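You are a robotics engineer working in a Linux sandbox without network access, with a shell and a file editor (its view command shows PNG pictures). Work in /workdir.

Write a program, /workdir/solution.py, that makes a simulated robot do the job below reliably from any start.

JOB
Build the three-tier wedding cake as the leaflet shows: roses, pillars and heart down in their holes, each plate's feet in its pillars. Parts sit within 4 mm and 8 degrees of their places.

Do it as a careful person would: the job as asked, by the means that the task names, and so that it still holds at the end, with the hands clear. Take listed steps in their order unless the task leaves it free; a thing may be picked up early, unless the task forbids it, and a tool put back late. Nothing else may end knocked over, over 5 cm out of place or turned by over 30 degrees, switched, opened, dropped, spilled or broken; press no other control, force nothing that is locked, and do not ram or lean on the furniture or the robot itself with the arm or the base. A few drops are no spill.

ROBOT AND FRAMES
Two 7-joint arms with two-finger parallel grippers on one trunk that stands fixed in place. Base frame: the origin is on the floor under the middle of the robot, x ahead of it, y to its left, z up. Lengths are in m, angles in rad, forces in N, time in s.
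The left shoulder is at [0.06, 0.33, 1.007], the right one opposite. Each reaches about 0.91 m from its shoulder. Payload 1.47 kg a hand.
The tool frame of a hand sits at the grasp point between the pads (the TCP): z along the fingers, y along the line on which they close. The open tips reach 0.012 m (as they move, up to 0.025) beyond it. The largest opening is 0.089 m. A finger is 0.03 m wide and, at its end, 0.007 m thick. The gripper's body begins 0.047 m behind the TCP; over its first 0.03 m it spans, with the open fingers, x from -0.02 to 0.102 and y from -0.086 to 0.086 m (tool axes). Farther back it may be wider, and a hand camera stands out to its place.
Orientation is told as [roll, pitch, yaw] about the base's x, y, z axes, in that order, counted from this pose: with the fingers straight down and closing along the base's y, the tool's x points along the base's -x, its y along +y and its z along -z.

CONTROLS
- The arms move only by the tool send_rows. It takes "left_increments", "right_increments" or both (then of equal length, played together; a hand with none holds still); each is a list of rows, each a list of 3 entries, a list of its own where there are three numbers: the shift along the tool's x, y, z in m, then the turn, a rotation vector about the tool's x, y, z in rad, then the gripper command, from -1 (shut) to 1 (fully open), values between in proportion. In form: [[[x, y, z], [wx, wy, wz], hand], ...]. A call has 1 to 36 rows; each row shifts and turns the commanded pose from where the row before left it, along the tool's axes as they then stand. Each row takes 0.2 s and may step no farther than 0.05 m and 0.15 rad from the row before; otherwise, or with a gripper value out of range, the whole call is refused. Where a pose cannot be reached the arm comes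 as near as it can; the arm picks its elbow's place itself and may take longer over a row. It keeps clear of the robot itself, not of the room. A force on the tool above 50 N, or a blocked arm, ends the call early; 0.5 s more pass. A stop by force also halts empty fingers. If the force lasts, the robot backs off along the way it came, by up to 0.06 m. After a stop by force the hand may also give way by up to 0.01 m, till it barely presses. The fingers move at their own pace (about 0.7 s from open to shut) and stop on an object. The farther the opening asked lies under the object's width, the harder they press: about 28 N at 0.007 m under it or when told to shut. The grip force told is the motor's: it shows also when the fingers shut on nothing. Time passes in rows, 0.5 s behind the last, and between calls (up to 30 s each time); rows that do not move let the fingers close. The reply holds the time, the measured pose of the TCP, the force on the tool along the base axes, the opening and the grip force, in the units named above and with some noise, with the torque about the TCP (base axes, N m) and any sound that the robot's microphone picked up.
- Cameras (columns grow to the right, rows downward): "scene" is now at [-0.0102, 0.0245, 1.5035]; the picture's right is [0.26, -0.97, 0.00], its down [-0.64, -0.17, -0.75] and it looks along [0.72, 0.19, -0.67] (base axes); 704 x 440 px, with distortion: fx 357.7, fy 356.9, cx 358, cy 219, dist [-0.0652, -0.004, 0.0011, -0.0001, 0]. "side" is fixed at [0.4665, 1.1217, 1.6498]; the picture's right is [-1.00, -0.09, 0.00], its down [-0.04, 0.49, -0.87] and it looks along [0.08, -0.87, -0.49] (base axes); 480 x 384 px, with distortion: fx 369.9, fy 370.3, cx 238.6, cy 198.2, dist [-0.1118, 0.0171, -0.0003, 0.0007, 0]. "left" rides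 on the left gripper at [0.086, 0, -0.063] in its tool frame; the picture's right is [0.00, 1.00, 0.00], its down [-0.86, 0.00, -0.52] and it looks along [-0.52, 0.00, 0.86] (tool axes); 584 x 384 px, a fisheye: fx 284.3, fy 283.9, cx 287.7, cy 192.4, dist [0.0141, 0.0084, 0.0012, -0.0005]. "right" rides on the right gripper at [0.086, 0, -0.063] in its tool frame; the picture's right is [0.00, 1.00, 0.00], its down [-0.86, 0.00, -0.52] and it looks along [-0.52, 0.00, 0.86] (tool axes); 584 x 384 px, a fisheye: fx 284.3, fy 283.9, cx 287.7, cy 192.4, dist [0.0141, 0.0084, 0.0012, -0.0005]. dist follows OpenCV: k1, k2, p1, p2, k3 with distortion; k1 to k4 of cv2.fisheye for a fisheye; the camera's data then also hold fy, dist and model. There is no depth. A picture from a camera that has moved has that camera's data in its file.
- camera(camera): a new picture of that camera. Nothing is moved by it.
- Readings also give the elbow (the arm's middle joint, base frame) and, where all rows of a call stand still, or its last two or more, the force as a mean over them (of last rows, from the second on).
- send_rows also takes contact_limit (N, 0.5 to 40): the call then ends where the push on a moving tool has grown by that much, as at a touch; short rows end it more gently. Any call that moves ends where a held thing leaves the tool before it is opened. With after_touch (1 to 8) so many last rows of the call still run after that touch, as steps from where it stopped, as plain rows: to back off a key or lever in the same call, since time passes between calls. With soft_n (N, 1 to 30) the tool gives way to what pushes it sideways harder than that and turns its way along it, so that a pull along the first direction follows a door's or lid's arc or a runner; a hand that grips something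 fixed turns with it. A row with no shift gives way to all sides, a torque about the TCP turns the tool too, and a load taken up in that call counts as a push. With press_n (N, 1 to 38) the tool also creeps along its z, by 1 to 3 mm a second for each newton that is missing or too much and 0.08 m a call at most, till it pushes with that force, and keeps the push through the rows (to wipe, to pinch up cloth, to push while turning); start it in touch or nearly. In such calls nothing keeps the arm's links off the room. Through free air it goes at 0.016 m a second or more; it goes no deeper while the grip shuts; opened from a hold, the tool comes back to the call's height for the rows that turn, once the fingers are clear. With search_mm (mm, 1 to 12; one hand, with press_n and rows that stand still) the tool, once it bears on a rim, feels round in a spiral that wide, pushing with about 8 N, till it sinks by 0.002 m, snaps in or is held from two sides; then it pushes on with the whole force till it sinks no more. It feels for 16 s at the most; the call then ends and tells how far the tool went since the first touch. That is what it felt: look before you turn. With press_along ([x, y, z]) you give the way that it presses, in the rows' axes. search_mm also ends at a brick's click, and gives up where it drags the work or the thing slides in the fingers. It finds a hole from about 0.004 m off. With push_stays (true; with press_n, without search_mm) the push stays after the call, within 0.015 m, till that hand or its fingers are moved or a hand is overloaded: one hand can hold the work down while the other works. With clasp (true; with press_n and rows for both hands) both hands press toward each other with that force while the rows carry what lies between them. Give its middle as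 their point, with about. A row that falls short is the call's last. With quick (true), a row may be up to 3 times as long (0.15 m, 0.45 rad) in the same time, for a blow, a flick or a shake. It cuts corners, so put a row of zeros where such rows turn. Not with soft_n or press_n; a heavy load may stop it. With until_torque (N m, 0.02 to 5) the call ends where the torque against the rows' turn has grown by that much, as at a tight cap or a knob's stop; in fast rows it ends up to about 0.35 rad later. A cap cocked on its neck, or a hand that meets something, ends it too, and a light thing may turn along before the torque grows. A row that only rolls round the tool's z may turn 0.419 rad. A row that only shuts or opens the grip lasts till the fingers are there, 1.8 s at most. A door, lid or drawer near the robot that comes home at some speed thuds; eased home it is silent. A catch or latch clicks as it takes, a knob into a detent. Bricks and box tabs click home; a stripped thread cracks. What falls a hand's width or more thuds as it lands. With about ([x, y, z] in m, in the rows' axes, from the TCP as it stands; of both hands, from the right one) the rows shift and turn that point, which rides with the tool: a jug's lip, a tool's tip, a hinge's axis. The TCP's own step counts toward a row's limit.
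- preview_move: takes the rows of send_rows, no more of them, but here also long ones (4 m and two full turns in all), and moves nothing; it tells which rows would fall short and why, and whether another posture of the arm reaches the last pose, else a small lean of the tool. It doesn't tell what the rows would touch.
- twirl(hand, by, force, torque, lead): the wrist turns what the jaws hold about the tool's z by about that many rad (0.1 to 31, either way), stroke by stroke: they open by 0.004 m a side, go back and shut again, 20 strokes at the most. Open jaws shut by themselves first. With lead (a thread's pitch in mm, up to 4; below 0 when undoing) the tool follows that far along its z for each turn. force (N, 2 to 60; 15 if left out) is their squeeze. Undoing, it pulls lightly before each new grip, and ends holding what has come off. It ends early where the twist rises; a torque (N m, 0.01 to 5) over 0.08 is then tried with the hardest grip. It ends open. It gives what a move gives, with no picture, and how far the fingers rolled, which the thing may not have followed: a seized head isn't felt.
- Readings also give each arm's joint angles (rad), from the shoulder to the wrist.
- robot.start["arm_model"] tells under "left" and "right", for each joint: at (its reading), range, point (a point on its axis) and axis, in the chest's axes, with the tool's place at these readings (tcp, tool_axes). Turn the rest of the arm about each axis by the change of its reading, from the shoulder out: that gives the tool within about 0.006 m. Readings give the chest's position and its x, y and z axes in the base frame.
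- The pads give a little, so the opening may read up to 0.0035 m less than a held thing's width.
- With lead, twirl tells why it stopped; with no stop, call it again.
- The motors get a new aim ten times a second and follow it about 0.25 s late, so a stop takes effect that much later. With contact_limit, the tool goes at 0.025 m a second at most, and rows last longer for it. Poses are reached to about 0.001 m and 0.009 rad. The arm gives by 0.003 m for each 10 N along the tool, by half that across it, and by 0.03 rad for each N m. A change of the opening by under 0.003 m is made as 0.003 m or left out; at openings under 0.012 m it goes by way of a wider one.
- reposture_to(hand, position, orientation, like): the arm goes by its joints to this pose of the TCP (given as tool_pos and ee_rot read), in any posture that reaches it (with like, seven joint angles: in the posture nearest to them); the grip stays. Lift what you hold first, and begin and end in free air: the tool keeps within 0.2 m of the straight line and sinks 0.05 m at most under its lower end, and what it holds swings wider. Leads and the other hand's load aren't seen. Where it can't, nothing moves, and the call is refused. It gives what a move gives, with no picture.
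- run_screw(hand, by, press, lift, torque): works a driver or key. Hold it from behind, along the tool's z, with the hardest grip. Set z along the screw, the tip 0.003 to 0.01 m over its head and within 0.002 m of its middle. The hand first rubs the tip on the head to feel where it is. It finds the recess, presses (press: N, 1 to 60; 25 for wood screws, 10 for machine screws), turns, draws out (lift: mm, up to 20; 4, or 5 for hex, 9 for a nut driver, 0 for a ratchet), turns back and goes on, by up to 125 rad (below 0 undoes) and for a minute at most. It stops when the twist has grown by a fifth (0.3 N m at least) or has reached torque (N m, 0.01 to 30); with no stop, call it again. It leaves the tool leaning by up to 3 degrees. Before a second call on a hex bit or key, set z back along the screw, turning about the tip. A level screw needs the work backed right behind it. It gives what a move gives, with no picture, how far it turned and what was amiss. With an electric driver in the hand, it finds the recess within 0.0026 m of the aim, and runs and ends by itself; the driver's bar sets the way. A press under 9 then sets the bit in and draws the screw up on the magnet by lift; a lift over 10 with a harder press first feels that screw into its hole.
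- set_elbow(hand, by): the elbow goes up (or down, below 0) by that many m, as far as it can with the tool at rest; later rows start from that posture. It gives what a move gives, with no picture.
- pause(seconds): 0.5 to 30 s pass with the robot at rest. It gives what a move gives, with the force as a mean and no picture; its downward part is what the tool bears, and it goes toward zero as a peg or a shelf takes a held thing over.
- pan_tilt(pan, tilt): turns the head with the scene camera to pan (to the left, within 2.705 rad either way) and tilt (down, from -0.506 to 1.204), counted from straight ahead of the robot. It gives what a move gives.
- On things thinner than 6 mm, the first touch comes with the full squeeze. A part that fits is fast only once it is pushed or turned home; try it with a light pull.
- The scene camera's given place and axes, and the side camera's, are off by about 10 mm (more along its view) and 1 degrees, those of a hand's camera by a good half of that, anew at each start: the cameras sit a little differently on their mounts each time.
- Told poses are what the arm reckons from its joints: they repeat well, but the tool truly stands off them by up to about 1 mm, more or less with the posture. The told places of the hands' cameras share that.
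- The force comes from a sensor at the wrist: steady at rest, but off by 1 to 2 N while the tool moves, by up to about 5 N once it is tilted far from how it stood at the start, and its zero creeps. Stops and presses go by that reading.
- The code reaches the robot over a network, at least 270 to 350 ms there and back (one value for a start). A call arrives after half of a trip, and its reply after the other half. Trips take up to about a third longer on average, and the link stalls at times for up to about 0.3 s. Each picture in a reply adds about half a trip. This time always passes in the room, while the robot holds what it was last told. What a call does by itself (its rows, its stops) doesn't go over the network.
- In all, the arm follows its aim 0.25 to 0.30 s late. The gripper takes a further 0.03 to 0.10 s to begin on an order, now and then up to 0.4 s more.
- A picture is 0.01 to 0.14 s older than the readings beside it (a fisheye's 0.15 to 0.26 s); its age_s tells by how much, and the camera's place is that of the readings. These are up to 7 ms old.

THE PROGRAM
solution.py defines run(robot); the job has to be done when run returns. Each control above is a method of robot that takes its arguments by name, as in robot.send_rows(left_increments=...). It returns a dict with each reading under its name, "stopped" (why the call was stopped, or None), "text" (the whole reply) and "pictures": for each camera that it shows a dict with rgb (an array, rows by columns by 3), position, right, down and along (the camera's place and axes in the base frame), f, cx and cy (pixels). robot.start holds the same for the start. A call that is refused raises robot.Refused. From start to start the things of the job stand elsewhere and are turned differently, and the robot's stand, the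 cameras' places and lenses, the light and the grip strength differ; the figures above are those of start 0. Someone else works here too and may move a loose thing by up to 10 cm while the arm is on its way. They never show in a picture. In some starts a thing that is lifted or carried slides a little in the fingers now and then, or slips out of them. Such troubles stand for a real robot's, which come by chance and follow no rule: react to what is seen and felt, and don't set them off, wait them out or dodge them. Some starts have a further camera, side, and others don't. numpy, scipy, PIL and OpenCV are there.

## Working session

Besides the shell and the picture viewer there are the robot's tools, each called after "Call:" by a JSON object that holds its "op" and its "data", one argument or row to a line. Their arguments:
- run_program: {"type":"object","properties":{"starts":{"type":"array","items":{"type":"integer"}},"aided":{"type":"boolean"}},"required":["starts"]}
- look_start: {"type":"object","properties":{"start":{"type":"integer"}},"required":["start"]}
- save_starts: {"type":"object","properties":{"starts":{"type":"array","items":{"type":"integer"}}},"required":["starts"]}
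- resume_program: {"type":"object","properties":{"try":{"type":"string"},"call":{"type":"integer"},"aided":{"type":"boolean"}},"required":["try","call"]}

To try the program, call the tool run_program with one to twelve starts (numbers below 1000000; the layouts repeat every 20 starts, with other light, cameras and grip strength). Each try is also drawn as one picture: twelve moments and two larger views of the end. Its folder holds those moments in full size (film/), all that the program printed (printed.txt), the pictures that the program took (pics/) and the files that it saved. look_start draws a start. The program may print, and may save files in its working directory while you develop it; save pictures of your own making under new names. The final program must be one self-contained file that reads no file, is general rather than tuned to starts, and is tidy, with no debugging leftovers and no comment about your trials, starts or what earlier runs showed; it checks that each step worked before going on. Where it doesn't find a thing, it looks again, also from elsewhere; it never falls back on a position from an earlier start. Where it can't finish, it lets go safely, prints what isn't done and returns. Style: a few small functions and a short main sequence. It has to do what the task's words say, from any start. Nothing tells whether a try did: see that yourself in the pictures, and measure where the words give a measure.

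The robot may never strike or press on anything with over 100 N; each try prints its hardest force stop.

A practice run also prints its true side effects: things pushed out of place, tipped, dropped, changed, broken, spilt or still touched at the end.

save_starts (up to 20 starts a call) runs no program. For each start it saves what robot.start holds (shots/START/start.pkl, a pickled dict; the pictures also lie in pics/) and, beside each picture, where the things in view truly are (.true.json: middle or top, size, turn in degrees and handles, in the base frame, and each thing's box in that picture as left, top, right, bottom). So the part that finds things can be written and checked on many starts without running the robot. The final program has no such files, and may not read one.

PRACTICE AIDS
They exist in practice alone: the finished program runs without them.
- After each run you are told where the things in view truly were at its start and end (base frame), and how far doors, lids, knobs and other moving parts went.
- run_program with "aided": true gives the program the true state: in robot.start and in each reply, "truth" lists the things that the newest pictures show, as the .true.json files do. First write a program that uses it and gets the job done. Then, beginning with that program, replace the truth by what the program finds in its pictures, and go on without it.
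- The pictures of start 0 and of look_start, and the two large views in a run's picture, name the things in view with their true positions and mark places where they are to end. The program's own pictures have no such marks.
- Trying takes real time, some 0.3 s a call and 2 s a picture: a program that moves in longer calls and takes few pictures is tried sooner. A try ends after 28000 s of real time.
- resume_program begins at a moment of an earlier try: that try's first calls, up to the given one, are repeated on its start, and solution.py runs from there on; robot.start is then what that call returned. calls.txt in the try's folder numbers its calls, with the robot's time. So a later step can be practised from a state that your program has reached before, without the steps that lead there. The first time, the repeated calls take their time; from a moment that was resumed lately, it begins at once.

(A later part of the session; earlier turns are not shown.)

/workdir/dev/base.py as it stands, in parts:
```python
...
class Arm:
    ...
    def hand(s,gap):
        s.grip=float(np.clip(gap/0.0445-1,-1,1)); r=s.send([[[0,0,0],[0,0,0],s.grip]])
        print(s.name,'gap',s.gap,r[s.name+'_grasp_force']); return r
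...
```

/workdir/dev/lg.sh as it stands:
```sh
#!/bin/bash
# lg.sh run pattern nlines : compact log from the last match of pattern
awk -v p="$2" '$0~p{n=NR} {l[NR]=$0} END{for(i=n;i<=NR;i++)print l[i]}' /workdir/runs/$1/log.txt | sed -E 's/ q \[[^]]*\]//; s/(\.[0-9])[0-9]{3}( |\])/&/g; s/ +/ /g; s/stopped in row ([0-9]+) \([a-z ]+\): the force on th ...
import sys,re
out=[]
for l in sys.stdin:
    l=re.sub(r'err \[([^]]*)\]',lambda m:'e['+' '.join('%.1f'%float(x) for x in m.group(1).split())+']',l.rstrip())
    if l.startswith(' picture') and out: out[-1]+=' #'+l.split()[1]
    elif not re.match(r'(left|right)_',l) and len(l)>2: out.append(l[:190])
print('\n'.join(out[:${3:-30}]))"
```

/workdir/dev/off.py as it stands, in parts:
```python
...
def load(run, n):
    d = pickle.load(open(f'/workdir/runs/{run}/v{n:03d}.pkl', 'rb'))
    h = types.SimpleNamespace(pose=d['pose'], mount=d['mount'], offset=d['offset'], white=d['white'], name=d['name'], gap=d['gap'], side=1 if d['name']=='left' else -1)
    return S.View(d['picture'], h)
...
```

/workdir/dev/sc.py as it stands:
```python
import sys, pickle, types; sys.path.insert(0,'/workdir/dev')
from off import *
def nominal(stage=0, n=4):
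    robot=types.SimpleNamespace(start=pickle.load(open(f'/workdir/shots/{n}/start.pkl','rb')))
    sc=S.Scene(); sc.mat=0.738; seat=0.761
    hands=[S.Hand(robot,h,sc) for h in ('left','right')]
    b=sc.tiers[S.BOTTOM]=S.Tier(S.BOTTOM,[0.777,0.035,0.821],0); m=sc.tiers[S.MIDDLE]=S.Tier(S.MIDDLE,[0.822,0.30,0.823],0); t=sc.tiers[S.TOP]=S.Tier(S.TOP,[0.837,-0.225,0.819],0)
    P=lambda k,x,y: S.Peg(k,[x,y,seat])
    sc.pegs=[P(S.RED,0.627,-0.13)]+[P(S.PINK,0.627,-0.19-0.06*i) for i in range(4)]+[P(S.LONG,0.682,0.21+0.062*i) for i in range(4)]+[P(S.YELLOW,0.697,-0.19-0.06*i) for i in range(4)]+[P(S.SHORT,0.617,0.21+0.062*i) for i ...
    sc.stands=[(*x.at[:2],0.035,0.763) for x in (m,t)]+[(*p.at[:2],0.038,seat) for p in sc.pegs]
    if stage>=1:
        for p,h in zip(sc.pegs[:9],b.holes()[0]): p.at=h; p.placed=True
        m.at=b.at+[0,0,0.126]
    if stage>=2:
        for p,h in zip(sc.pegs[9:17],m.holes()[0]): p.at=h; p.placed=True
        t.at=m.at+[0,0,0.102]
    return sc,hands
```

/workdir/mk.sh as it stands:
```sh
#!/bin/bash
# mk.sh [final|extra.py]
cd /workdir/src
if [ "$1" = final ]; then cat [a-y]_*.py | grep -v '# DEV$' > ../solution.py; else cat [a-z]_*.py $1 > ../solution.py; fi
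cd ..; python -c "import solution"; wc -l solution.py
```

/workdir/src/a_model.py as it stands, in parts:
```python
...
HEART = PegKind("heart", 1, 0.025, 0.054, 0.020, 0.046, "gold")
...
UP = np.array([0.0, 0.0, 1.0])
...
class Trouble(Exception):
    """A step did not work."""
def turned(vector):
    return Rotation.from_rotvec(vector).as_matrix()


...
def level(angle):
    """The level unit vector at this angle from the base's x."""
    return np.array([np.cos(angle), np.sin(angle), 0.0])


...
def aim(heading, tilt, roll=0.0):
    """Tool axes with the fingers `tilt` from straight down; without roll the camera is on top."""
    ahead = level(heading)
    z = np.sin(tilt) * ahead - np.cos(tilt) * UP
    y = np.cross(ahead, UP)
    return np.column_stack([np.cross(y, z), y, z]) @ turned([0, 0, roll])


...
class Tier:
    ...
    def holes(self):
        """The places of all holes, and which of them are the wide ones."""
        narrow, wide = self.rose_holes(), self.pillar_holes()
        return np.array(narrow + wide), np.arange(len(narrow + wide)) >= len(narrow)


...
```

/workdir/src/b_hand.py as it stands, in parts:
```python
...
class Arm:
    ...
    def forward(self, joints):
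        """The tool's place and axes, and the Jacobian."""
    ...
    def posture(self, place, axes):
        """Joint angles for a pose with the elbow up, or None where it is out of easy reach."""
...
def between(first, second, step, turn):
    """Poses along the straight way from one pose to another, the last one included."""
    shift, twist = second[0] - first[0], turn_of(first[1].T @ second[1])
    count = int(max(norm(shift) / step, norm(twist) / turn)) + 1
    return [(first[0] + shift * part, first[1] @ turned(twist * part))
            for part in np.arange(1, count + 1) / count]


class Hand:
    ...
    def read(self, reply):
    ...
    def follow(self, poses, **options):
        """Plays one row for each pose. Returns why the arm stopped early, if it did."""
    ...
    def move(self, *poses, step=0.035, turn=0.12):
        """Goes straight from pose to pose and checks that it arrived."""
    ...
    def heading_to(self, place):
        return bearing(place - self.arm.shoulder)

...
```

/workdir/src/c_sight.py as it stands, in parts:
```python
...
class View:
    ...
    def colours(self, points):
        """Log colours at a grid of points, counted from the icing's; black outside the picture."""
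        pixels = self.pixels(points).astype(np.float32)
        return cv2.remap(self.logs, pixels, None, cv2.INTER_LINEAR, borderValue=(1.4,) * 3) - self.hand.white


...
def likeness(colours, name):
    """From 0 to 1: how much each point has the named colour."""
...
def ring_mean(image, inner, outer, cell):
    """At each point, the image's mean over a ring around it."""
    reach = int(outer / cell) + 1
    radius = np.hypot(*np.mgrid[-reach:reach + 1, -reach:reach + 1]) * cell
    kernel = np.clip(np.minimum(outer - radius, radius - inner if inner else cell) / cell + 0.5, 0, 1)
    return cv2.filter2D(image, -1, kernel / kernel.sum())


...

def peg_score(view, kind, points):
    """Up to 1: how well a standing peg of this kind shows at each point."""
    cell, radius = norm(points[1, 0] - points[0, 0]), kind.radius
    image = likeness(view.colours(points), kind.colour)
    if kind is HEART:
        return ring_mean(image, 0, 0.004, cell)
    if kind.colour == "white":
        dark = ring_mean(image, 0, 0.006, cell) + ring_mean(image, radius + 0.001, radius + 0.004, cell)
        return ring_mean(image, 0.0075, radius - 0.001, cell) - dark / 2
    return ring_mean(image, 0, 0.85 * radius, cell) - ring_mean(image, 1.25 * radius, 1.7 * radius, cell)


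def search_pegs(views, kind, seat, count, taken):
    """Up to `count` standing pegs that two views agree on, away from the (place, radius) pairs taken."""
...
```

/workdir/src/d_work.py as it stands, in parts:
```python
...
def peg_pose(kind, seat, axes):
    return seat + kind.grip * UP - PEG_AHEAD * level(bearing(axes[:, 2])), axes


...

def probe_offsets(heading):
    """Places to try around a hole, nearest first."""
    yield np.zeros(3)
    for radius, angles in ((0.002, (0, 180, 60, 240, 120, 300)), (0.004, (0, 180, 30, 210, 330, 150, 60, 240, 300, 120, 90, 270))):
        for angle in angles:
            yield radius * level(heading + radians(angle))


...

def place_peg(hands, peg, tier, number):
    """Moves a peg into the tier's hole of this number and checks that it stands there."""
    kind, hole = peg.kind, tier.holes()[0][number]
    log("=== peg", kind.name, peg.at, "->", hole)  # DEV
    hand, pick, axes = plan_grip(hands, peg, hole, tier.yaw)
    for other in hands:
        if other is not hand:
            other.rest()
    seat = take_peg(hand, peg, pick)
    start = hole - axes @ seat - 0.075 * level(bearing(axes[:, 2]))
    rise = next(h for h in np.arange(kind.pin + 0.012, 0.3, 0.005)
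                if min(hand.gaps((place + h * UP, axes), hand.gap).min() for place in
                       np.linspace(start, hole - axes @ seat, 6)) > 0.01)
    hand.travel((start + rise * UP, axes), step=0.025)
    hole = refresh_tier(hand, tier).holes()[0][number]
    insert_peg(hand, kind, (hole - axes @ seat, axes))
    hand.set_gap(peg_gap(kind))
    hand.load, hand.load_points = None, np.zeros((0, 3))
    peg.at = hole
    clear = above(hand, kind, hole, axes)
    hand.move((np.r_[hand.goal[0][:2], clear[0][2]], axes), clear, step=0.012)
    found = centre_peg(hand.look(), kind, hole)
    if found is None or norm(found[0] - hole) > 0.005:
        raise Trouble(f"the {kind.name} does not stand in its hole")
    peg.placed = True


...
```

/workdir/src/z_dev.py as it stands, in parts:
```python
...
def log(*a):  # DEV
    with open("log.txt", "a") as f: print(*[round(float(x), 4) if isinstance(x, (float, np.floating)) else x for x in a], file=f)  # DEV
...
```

View /workdir/dev/m.png

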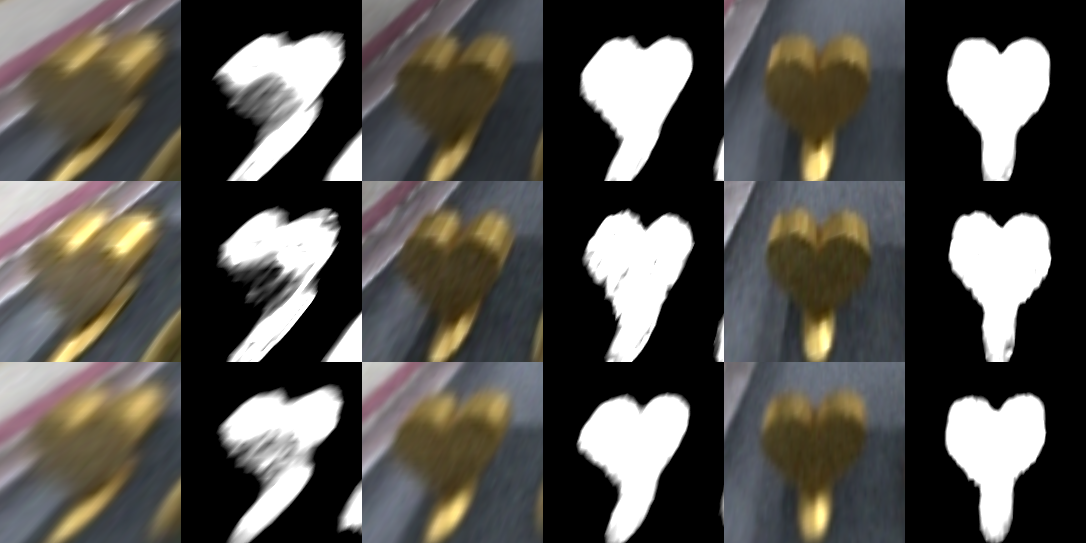

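```bash
cd /workdir; python - <<'E'
p='src/c_sight.py'; s=open(p).read()
s=s.replace('''def peg_score(view, kind, points):
    """Up to 1: how well a standing peg of this kind shows at each point."""
    cell, radius = norm(points[1, 0] - points[0, 0]), kind.radius
    image = likeness(view.colours(points), kind.colour)
    if kind is HEART:
        return ring_mean(image, 0, 0.004, cell)
''','''def heart_score(view, points):
    """How well the heart, facing the robot, shows: gold within its outline and none around it."""
    across, score = np.arange(-24, 25) * norm(points[1, 0] - points[0, 0]), 0.0
    for rise, half_width in ((-0.020, 0.012), (0.0, 0.022), (0.034, 0.0)):
        inside, outside = abs(across) < half_width, abs(across) > 1.3 * half_width
        kernel = inside / max(1, inside.sum()) - 0.7 * outside / outside.sum()
        score = score + cv2.filter2D(likeness(view.colours(points + rise * UP), "gold"), -1, kernel[None]) / 2
    return cv2.blur(score, (7, 1))


def peg_score(view, kind, points):
    """Up to 1: how well a standing peg of this kind shows at each point."""
    if kind is HEART:
        return heart_score(view, points)
    cell, radius = norm(points[1, 0] - points[0, 0]), kind.radius
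    image = likeness(view.colours(points), kind.colour)
''')
open(p,'w').write(s)
p='src/d_work.py'; s=open(p).read()
a=s.index('def probe_offsets('); b=s.index('def place_peg(')
s=s[:a]+'''def probe_offsets():
    """Places to try around a hole, nearest first."""
    rings = ((0.0, 1), (0.003, 6), (0.0057, 12))
    return [radius * level(2 * np.pi * (i / count - 0.25)) for radius, count in rings for i in range(count)]


def push_peg(hand, kind, seated):
    """Lowers the held peg, yielding to the hole's chamfer. Returns how far it stays short of its seat."""
    (place, axes), free, short = seated, hand.force, kind.pin
    for limit in (2.5, 4.0, 5.0, 5.0, 5.0):
        hand.follow(between(hand.goal, (place - 0.001 * UP, axes), 0.0015, 1), contact_limit=limit)
        gain, short = short - (hand.place[2] - place[2]), hand.place[2] - place[2]
        log("probe", kind.name, (place - seated[0]) * 1e3, "short", short * 1e3, hand.force - free)  # DEV
        if short < 0.005 or gain < (0.002 if limit < 3 else 0.0005):
            break
        push = (hand.force - free) * [1, 1, 0]
        give = 0.0006 * push / max(1.0, norm(push) / 1.5)
        place = place + give
        hand.follow([(hand.goal[0] + give, axes)])
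    return short


def insert_peg(hand, kind, seated):
    """Brings the held peg down into its hole, feeling around where it meets the rim."""
    place, axes = seated
    for offset in probe_offsets():
        over = place + offset + (kind.pin + 0.005) * UP
        height = max(over[2], hand.goal[0][2] - 0.001)
        hand.move((np.r_[hand.goal[0][:2], height], axes), (np.r_[over[:2], height], axes), (over, axes), step=0.02)
        log("try", offset * 1e3)  # DEV
        short = push_peg(hand, kind, (place + offset, axes))
        if abs(hand.gap - 2 * kind.radius) > 0.006:
            raise Trouble(f"the {kind.name} slipped out of the fingers")
        if short < kind.pin / 2:
            return
    raise Trouble(f"the {kind.name} did not go into its hole")


'''+s[b:]
open(p,'w').write(s)
E
./mk.sh; python - <<'E'
import sys; sys.path.insert(0,'/workdir/dev')
from off import *
import time
for run,at in (('018_start0',(0.697,-0.108)),('018_start3',(0.691,-0.132)),('017_start2',(0.708,-0.116)),('018_start4',(0.697,-0.13))):
    R=load(run,19).hand; L=load(run,39 if run!='018_start3' and run!='017_start2' else 9).hand
    vs=[]
    for n in (1,2,3,10,11,12):
        v=load(run,n); v.hand=L if n<4 else R; vs.append(v)
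    t=time.time(); print(at, end=' '); S.search_pegs(vs,S.HEART,0.761,2,[]); print(round(time.time()-t,1))
E
```

```text
1059 solution.py
(0.697, -0.108) search heart 0.9545 [ 0.6955 -0.111   0.8015]
search heart 0.6006 [ 0.6895 -0.3465  0.8015]
0.8
(0.691, -0.132) search heart 0.9649 [ 0.6895 -0.135   0.8015]
search heart 0.6134 [ 0.6775 -0.369   0.8015]
0.8
(0.708, -0.116) search heart 0.9615 [ 0.7075 -0.117   0.8015]
search heart 0.586 [ 0.709  -0.3525  0.8015]
0.8
(0.697, -0.13) search heart 0.9484 [ 0.6955 -0.132   0.8015]
search heart 0.6037 [ 0.691  -0.3675  0.8015]
0.7
```

Call:
{"op": "run_program", "data": {
  "starts": [0,3,4]
}}

```text
start 0: the program ran to its end; ended at 394 s after 214 calls; force stops 0; side effects: none; picture: runs/023_start0/film.png
truly, at the start (base frame, m): bottom cake tier middle [0.777, 0.056, 0.779], turned -90.0 degrees; pink sugar rose middle [0.626, -0.348, 0.762], turned -90.0 degrees; pink sugar rose middle [0.626, -0.288, 0.762], turned -90.0 degrees; pink sugar rose middle [0.626, -0.228, 0.762], turned -90.0 degrees; pink sugar rose middle [0.627, -0.168, 0.762], turned -90.0 degrees; large red sugar rose middle [0.627, -0.108, 0.765], turned -90.0 degrees; long pillar middle [0.683, 0.232, 0.783], turned -90.0 degrees; long pillar middle [0.683, 0.294, 0.783], turned -90.0 degrees; long pillar middle [0.683, 0.356, 0.783], turned -90.0 degrees; long pillar middle [0.683, 0.418, 0.783], turned -90.0 degrees; middle cake tier middle [0.823, 0.321, 0.79], turned -90.0 degrees; small yellow sugar rose middle [0.696, -0.348, 0.76], turned -90.0 degrees; small yellow sugar rose middle [0.696, -0.288, 0.76], turned -90.0 degrees; small yellow sugar rose middle [0.696, -0.228, 0.76], turned -90.0 degrees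; small yellow sugar rose middle [0.697, -0.168, 0.76], turned -90.0 degrees; short pillar middle [0.618, 0.232, 0.773], turned -90.0 degrees
truly, at the end (base frame, m): bottom cake tier middle [0.777, 0.056, 0.779], turned -90.0 degrees; pink sugar rose middle [0.698, 0.057, 0.822], turned -55.0 degrees; pink sugar rose middle [0.777, -0.022, 0.822], turned -72.0 degrees; pink sugar rose middle [0.778, 0.136, 0.822], turned -73.0 degrees; pink sugar rose middle [0.856, 0.057, 0.822], turned -85.0 degrees; large red sugar rose middle [0.777, 0.057, 0.825], turned -81.0 degrees; long pillar middle [0.813, 0.019, 0.843], turned -103.0 degrees; long pillar middle [0.814, 0.092, 0.843], turned -97.0 degrees; long pillar middle [0.74, 0.019, 0.843], turned -117.0 degrees; long pillar middle [0.74, 0.093, 0.843], turned -118.0 degrees; middle cake tier middle [0.777, 0.055, 0.913], turned -90.0 degrees; small yellow sugar rose middle [0.696, -0.348, 0.76], turned -90.0 degrees; small yellow sugar rose middle [0.696, -0.288, 0.76], turned -90.0 degrees; small yellow sugar rose middle [0.696, -0.228, 0.76], turned -90.0 degrees; small yellow sugar rose middle [0.697, -0.168, 0.76], turned -90.0 degrees; short pillar middle [0.618, 0.232, 0.773], turned -90.0 degrees
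The cake is not finished: the middle tier does not sit in its pillars

start 3: the program ran to its end; ended at 394 s after 217 calls; force stops 0; side effects: rose yellow is still touched; picture: runs/023_start3/film.png
truly, at the start (base frame, m): bottom cake tier middle [0.776, 0.03, 0.779], turned -92.0 degrees; pink sugar rose middle [0.614, -0.37, 0.762], turned -92.0 degrees; pink sugar rose middle [0.615, -0.31, 0.762], turned -92.0 degrees; pink sugar rose middle [0.617, -0.25, 0.762], turned -92.0 degrees; pink sugar rose middle [0.619, -0.19, 0.762], turned -92.0 degrees; large red sugar rose middle [0.621, -0.13, 0.765], turned -92.0 degrees; long pillar middle [0.686, 0.208, 0.783], turned -92.0 degrees; long pillar middle [0.688, 0.27, 0.783], turned -92.0 degrees; long pillar middle [0.69, 0.332, 0.783], turned -92.0 degrees; long pillar middle [0.692, 0.394, 0.783], turned -92.0 degrees; middle cake tier middle [0.829, 0.294, 0.79], turned -92.0 degrees; small yellow sugar rose middle [0.684, -0.372, 0.76], turned -92.0 degrees; small yellow sugar rose middle [0.685, -0.312, 0.76], turned -92.0 degrees; small yellow sugar rose middle [0.687, -0.252, 0.76], turned -92.0 degrees; small yellow sugar rose middle [0.689, -0.192, 0.76], turned -92.0 degrees; short pillar middle [0.621, 0.21, 0.773], turned -92.0 degrees
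truly, at the end (base frame, m): bottom cake tier middle [0.776, 0.03, 0.779], turned -92.0 degrees; pink sugar rose middle [0.697, 0.033, 0.822], turned -57.0 degrees; pink sugar rose middle [0.774, -0.049, 0.822], turned -72.0 degrees; pink sugar rose middle [0.779, 0.11, 0.822], turned -69.0 degrees; pink sugar rose middle [0.855, 0.028, 0.822], turned -81.0 degrees; large red sugar rose middle [0.776, 0.031, 0.825], turned -83.0 degrees; long pillar middle [0.811, -0.008, 0.843], turned -118.0 degrees; long pillar middle [0.814, 0.065, 0.843], turned -111.0 degrees; long pillar middle [0.738, -0.006, 0.843], turned -118.0 degrees; long pillar middle [0.741, 0.068, 0.843], turned -119.0 degrees; middle cake tier middle [0.775, 0.029, 0.913], turned -92.0 degrees; small yellow sugar rose middle [0.684, -0.372, 0.76], turned -92.0 degrees; small yellow sugar rose middle [0.685, -0.312, 0.76], turned -92.0 degrees; small yellow sugar rose middle [0.687, -0.252, 0.76], turned -92.0 degrees; small yellow sugar rose middle [0.784, 0.006, 0.979], turned -100.0 degrees; short pillar middle [0.621, 0.21, 0.773], turned -92.0 degrees
The cake is not finished: the right arm did not arrive (out of reach)

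start 4: the program ran to its end; ended at 409 s after 220 calls; force stops 0; side effects: rose yellow is still touched; picture: runs/023_start4/film.png
truly, at the start (base frame, m): bottom cake tier middle [0.777, 0.035, 0.779], turned -90.0 degrees; pink sugar rose middle [0.627, -0.37, 0.762], turned -90.0 degrees; pink sugar rose middle [0.627, -0.31, 0.762], turned -90.0 degrees; pink sugar rose middle [0.627, -0.25, 0.762], turned -90.0 degrees; pink sugar rose middle [0.627, -0.19, 0.762], turned -90.0 degrees; large red sugar rose middle [0.627, -0.13, 0.765], turned -90.0 degrees; long pillar middle [0.682, 0.21, 0.783], turned -90.0 degrees; long pillar middle [0.682, 0.272, 0.783], turned -90.0 degrees; long pillar middle [0.682, 0.334, 0.783], turned -90.0 degrees; long pillar middle [0.682, 0.396, 0.783], turned -90.0 degrees; middle cake tier middle [0.822, 0.3, 0.79], turned -90.0 degrees; small yellow sugar rose middle [0.697, -0.37, 0.76], turned -90.0 degrees; small yellow sugar rose middle [0.697, -0.31, 0.76], turned -90.0 degrees; small yellow sugar rose middle [0.697, -0.25, 0.76], turned -90.0 degrees; small yellow sugar rose middle [0.697, -0.19, 0.76], turned -90.0 degrees; short pillar middle [0.617, 0.21, 0.773], turned -90.0 degrees
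truly, at the end (base frame, m): bottom cake tier middle [0.777, 0.035, 0.779], turned -90.0 degrees; pink sugar rose middle [0.699, 0.035, 0.822], turned -56.0 degrees; pink sugar rose middle [0.777, -0.044, 0.822], turned -70.0 degrees; pink sugar rose middle [0.778, 0.113, 0.822], turned -67.0 degrees; pink sugar rose middle [0.857, 0.035, 0.822], turned -98.0 degrees; large red sugar rose middle [0.778, 0.035, 0.825], turned -82.0 degrees; long pillar middle [0.813, -0.003, 0.843], turned -105.0 degrees; long pillar middle [0.814, 0.071, 0.843], turned -112.0 degrees; long pillar middle [0.74, -0.003, 0.843], turned -117.0 degrees; long pillar middle [0.74, 0.071, 0.843], turned -119.0 degrees; middle cake tier middle [0.776, 0.034, 0.913], turned -90.0 degrees; small yellow sugar rose middle [0.697, -0.37, 0.76], turned -90.0 degrees; small yellow sugar rose middle [0.697, -0.31, 0.76], turned -90.0 degrees; small yellow sugar rose middle [0.697, -0.25, 0.76], turned -90.0 degrees; small yellow sugar rose middle [0.783, 0.013, 0.978], turned -95.0 degrees; short pillar middle [0.617, 0.21, 0.773], turned -90.0 degrees
The cake is not finished: the right arm did not arrive (out of reach)
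```

```bash
cd /workdir; for s in 0 3 4; do grep -E "^(measured|sockets|tier down|tier error)" runs/023_start$s/log.txt | cut -c1-100; grep -E "^probe" runs/023_start$s/log.txt | sed -E 's/.*short (-?[0-9]+)\..*/\1/' | paste -sd' '; done; dev/lg.sh 023_start3 "=== peg" 20 | tail -7;  tail -n 5 runs/023_start3/log.txt | grep rows | cut -c1-200; tail -n 5 runs/023_start4/log.txt | grep rows | cut -c1-200
```

```text
measured middle tier [0.822  0.3211 0.8233] [-0.      0.0006 -0.1794] 16 0.9038
sockets 0.7048 [-0.6 -0.3  1. ]
measured middle tier [0.7697 0.059  0.9686] [ 0.7617  0.8694 -2.9632] 16 1.8467
measured middle tier [0.7791 0.0586 0.9564] [ 0.3413 -1.0074 -0.3356] 16 0.8966
tier down [ 0.1214  0.4364 -3.2625]
measured middle tier [0.7719 0.0552 0.9507] [-1.5126  0.9998 -0.3595] 15 2.759
tier error [-4.4224 -0.9045  2.8666]
8 0 -0 7 0 10 0 3 -0 21 -0 -0 0
measured middle tier [0.8288 0.2916 0.8243] [-0.      0.0001 -1.7595] 16 1.6716
sockets 0.6626 [-0.3  0.3  0. ]
measured middle tier [0.7735 0.0319 0.9703] [ 0.6594 -0.2371 -1.4298] 16 0.7666
measured middle tier [0.7758 0.0292 0.9612] [ 0.4115  0.239  -1.4169] 15 0.7262
tier down [ 0.1962 -0.2576 -0.6737]
measured middle tier [0.7749 0.0283 0.9481] [ 0.0293  0.1974 -1.906 ] 15 0.1193
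tier error [-0.8258 -0.9683 -0.2474]
0 -0 0 0 0 -0 -0 0 0
measured middle tier [0.8228 0.2991 0.8231] [ 0.0001 -0.0001 -0.0756] 16 0.5713
sockets 0.7629 [ 0.3  0.6 -1. ]
measured middle tier [0.7765 0.0357 0.9653] [1.0313 0.6274 0.9886] 16 0.6034
measured middle tier [0.7758 0.031  0.9628] [-0.6323  1.305  -0.2517] 16 3.4763
tier down [-0.2271 -0.8392  7.907 ]
measured middle tier [0.7762 0.0328 0.9464] [ 0.0178  0.0375 -0.3911] 15 0.4611
tier error [-1.5179 -1.7224  0.2129]
15 -0 -0 11 -0 -0 0 0 0 0 -0
r 4 at [ 0.6782 -0.1996 0.7905] e[-0.5 0.0 -0.9] F [-2.2 -1.7 -0.6] gap 0.0379 t 382.6
r 1 at [ 0.6781 -0.1986 0.7906] e[-0.4 1.0 -0.3] F [-2.4 -1.9 -0.7] gap 0.0259 t 383.8 #70
r 4 at [ 0.6778 -0.1988 0.8221] e[-0.7 0.8 -0.8] F [-2.5 -1.9 -0.8] gap 0.0259 t 385.9
r 18 at [ 0.7495 -0.0089 1.009 ] e[0.7 0.8 0.4] F [-2.5 -1.6 -0.5] gap 0.0259 t 390.6 #71
refresh 4 [ 0.045 -0.8465 -0.4202] -1.9731 [ 0.2 -0.1 -0.2 0. 0.1 -0.2 -0.1 0.2]
r 6 at [0.772 0.0008 1.0078] e[-44.9 -20.2 6.6] F [-2.2 -1.5 -0.3] gap 0.0259 t 392.5
TROUBLE the right arm did not arrive (out of reach) #72 #73
right rows 6 at [0.772  0.0008 1.0078] err [-44.8797 -20.2052   6.6439] q [ 0.59  1.13 -0.96  0.48 -2.   -0.74  2.79] F [-2.2 -1.5 -0.3] gap 0.0259 t 392.5 
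right rows 6 at [0.7715 0.0064 1.0082] err [-46.4624 -21.2825   7.1597] q [ 0.58  1.11 -0.87  0.49 -2.09 -0.72  2.8 ] F [-0.5  0.5 -1.1] gap 0.0264 t 407.5 
```

```bash
cd /workdir; grep "^right rows" runs/023_start3/log.txt | tail -9 | sed -E 's/ err \[[^]]*\]//; s/ F .*//; s/ +/ /g'; python - <<'E'
import sys; sys.path.insert(0,'/workdir/dev')
from sc import *
sc,hands=nominal(1); h=hands[1]; print(h.arm.limits.T)
print(h.arm.forward(np.zeros(7))[0]); 
q=np.zeros(7); R,sh=np.eye(3),np.zeros(3)
for p,a,st in zip(h.arm.points,h.arm.axes,S.turned(h.arm.axes*(q-h.arm.zero)[:,None])):
    print((R@p+sh).round(3),(R@a).round(2)); sh,R=sh+R@(p-st@p),R@st
m=sc.tiers[S.MIDDLE]
for name,seat in (('far',m.holes()[0][0]),('near',m.holes()[0][2]),('pillar',m.holes()[0][4]+[0,0,0.01]),('heart',m.at+[0,0,0.12])):
  for dz in (0,0.06):
    print(name,dz,[ (t,(lambda q: None if q is None else (round(q[3],2),round(q[5],2)))(h.arm.posture(*S.peg_pose(S.YELLOW,seat+dz*S.UP,S.aim(h.heading_to(seat),np.radians(t)))))) for t in (35,45,57,65,75,85)])
E
```

```text
right rows 5 at [0.658 0.0102 1.0239] q [ 1.43 0.61 -0.83 1.91 1. -0.3 -0.35]
right rows 1 at [0.6599 0.0081 1.0233] q [ 1.44 0.63 -0.84 1.9 1.01 -0.29 -0.34]
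right rows 5 at [ 0.6907 -0.0536 1.0236] q [-0.41 0.58 0.7 1.86 -1.14 -0.34 0.53]
right rows 10 at [ 0.6934 -0.1894 0.8183] q [-0.11 0.76 0.14 2.05 -0.67 -0.66 0.16]
right rows 4 at [ 0.6782 -0.1996 0.7905] q [-0.11 0.81 0.11 2.08 -0.64 -0.74 0.1 ]
right rows 1 at [ 0.6781 -0.1986 0.7906] q [-0.1 0.81 0.11 2.08 -0.63 -0.74 0.1 ]
right rows 4 at [ 0.6778 -0.1988 0.8221] q [-0.13 0.72 0.13 2.12 -0.67 -0.69 0.15]
right rows 18 at [ 0.7495 -0.0089 1.009 ] q [ 0.7 0.84 -0.7 1.03 -2.07 -0.52 2.46]
right rows 6 at [0.772 0.0008 1.0078] q [ 0.59 1.13 -0.96 0.48 -2. -0.74 2.79]
[[-3.0543 -2.0246 -3.0543 -0.0524 -3.0543 -1.6581 -3.0543]
 [ 3.0543  2.0595  3.0543  3.1591  3.0543  3.1067  3.0543]]
[-0.0411 -0.3299  1.8893]
[ 0.06  -0.33   1.007] [0. 0. 1.]
[ 0.06  -0.33   1.007] [0. 1. 0.]
[ 0.06 -0.33  1.3 ] [ 0. -0.  1.]
[ 0.112 -0.33   1.3  ] [ 0.  1. -0.]
[ 0.035 -0.33   1.643] [ 0. -0.  1.]
[ 0.035 -0.33   1.643] [ 0.  1. -0.]
[-0.041 -0.33   1.74 ] [0. 0. 1.]
far 0 [(35, None), (45, (np.float64(1.02), np.float64(0.43))), (57, (np.float64(1.24), np.float64(0.04))), (65, (np.float64(1.3), np.float64(-0.19))), (75, (np.float64(1.31), np.float64(-0.44))), (85, (np.float64(1.23), np.float64(-0.66)))]
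far 0.06 [(35, None), (45, (np.float64(0.88), np.float64(0.58))), (57, (np.float64(1.18), np.float64(0.16))), (65, (np.float64(1.28), np.float64(-0.08))), (75, (np.float64(1.31), np.float64(-0.34))), (85, (np.float64(1.27), np.float64(-0.58)))]
near 0 [(35, (np.float64(1.47), np.float64(0.48))), (45, (np.float64(1.65), np.float64(0.17))), (57, (np.float64(1.78), np.float64(-0.19))), (65, (np.float64(1.83), np.float64(-0.42))), (75, (np.float64(1.83), np.float64(-0.69))), (85, (np.float64(1.78), np.float64(-0.93)))]
near 0.06 [(35, (np.float64(1.37), np.float64(0.63))), (45, (np.float64(1.58), np.float64(0.31))), (57, (np.float64(1.74), np.float64(-0.06))), (65, (np.float64(1.81), np.float64(-0.29))), (75, (np.float64(1.84), np.float64(-0.57))), (85, (np.float64(1.81), np.float64(-0.82)))]
pillar 0 [(35, (np.float64(0.75), np.float64(0.79))), (45, (np.float64(1.12), np.float64(0.4))), (57, (np.float64(1.32), np.float64(0.02))), (65, (np.float64(1.38), np.float64(-0.21))), (75, (np.float64(1.4), np.float64(-0.47))), (85, (np.float64(1.33), np.float64(-0.69)))]
pillar 0.06 [(35, None), (45, (np.float64(0.99), np.float64(0.55))), (57, (np.float64(1.26), np.float64(0.15))), (65, (np.float64(1.35), np.float64(-0.09))), (75, (np.float64(1.4), np.float64(-0.36))), (85, (np.float64(1.36), np.float64(-0.6)))]
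heart 0 [(35, None), (45, (np.float64(1.16), np.float64(0.57))), (57, (np.float64(1.41), np.float64(0.18))), (65, (np.float64(1.51), np.float64(-0.06))), (75, (np.float64(1.57), np.float64(-0.35))), (85, (np.float64(1.57), np.float64(-0.6)))]
heart 0.06 [(35, None), (45, (np.float64(0.93), np.float64(0.77))), (57, (np.float64(1.28), np.float64(0.34))), (65, (np.float64(1.41), np.float64(0.08))), (75, (np.float64(1.5), np.float64(-0.21))), (85, (np.float64(1.53), np.float64(-0.47)))]
```

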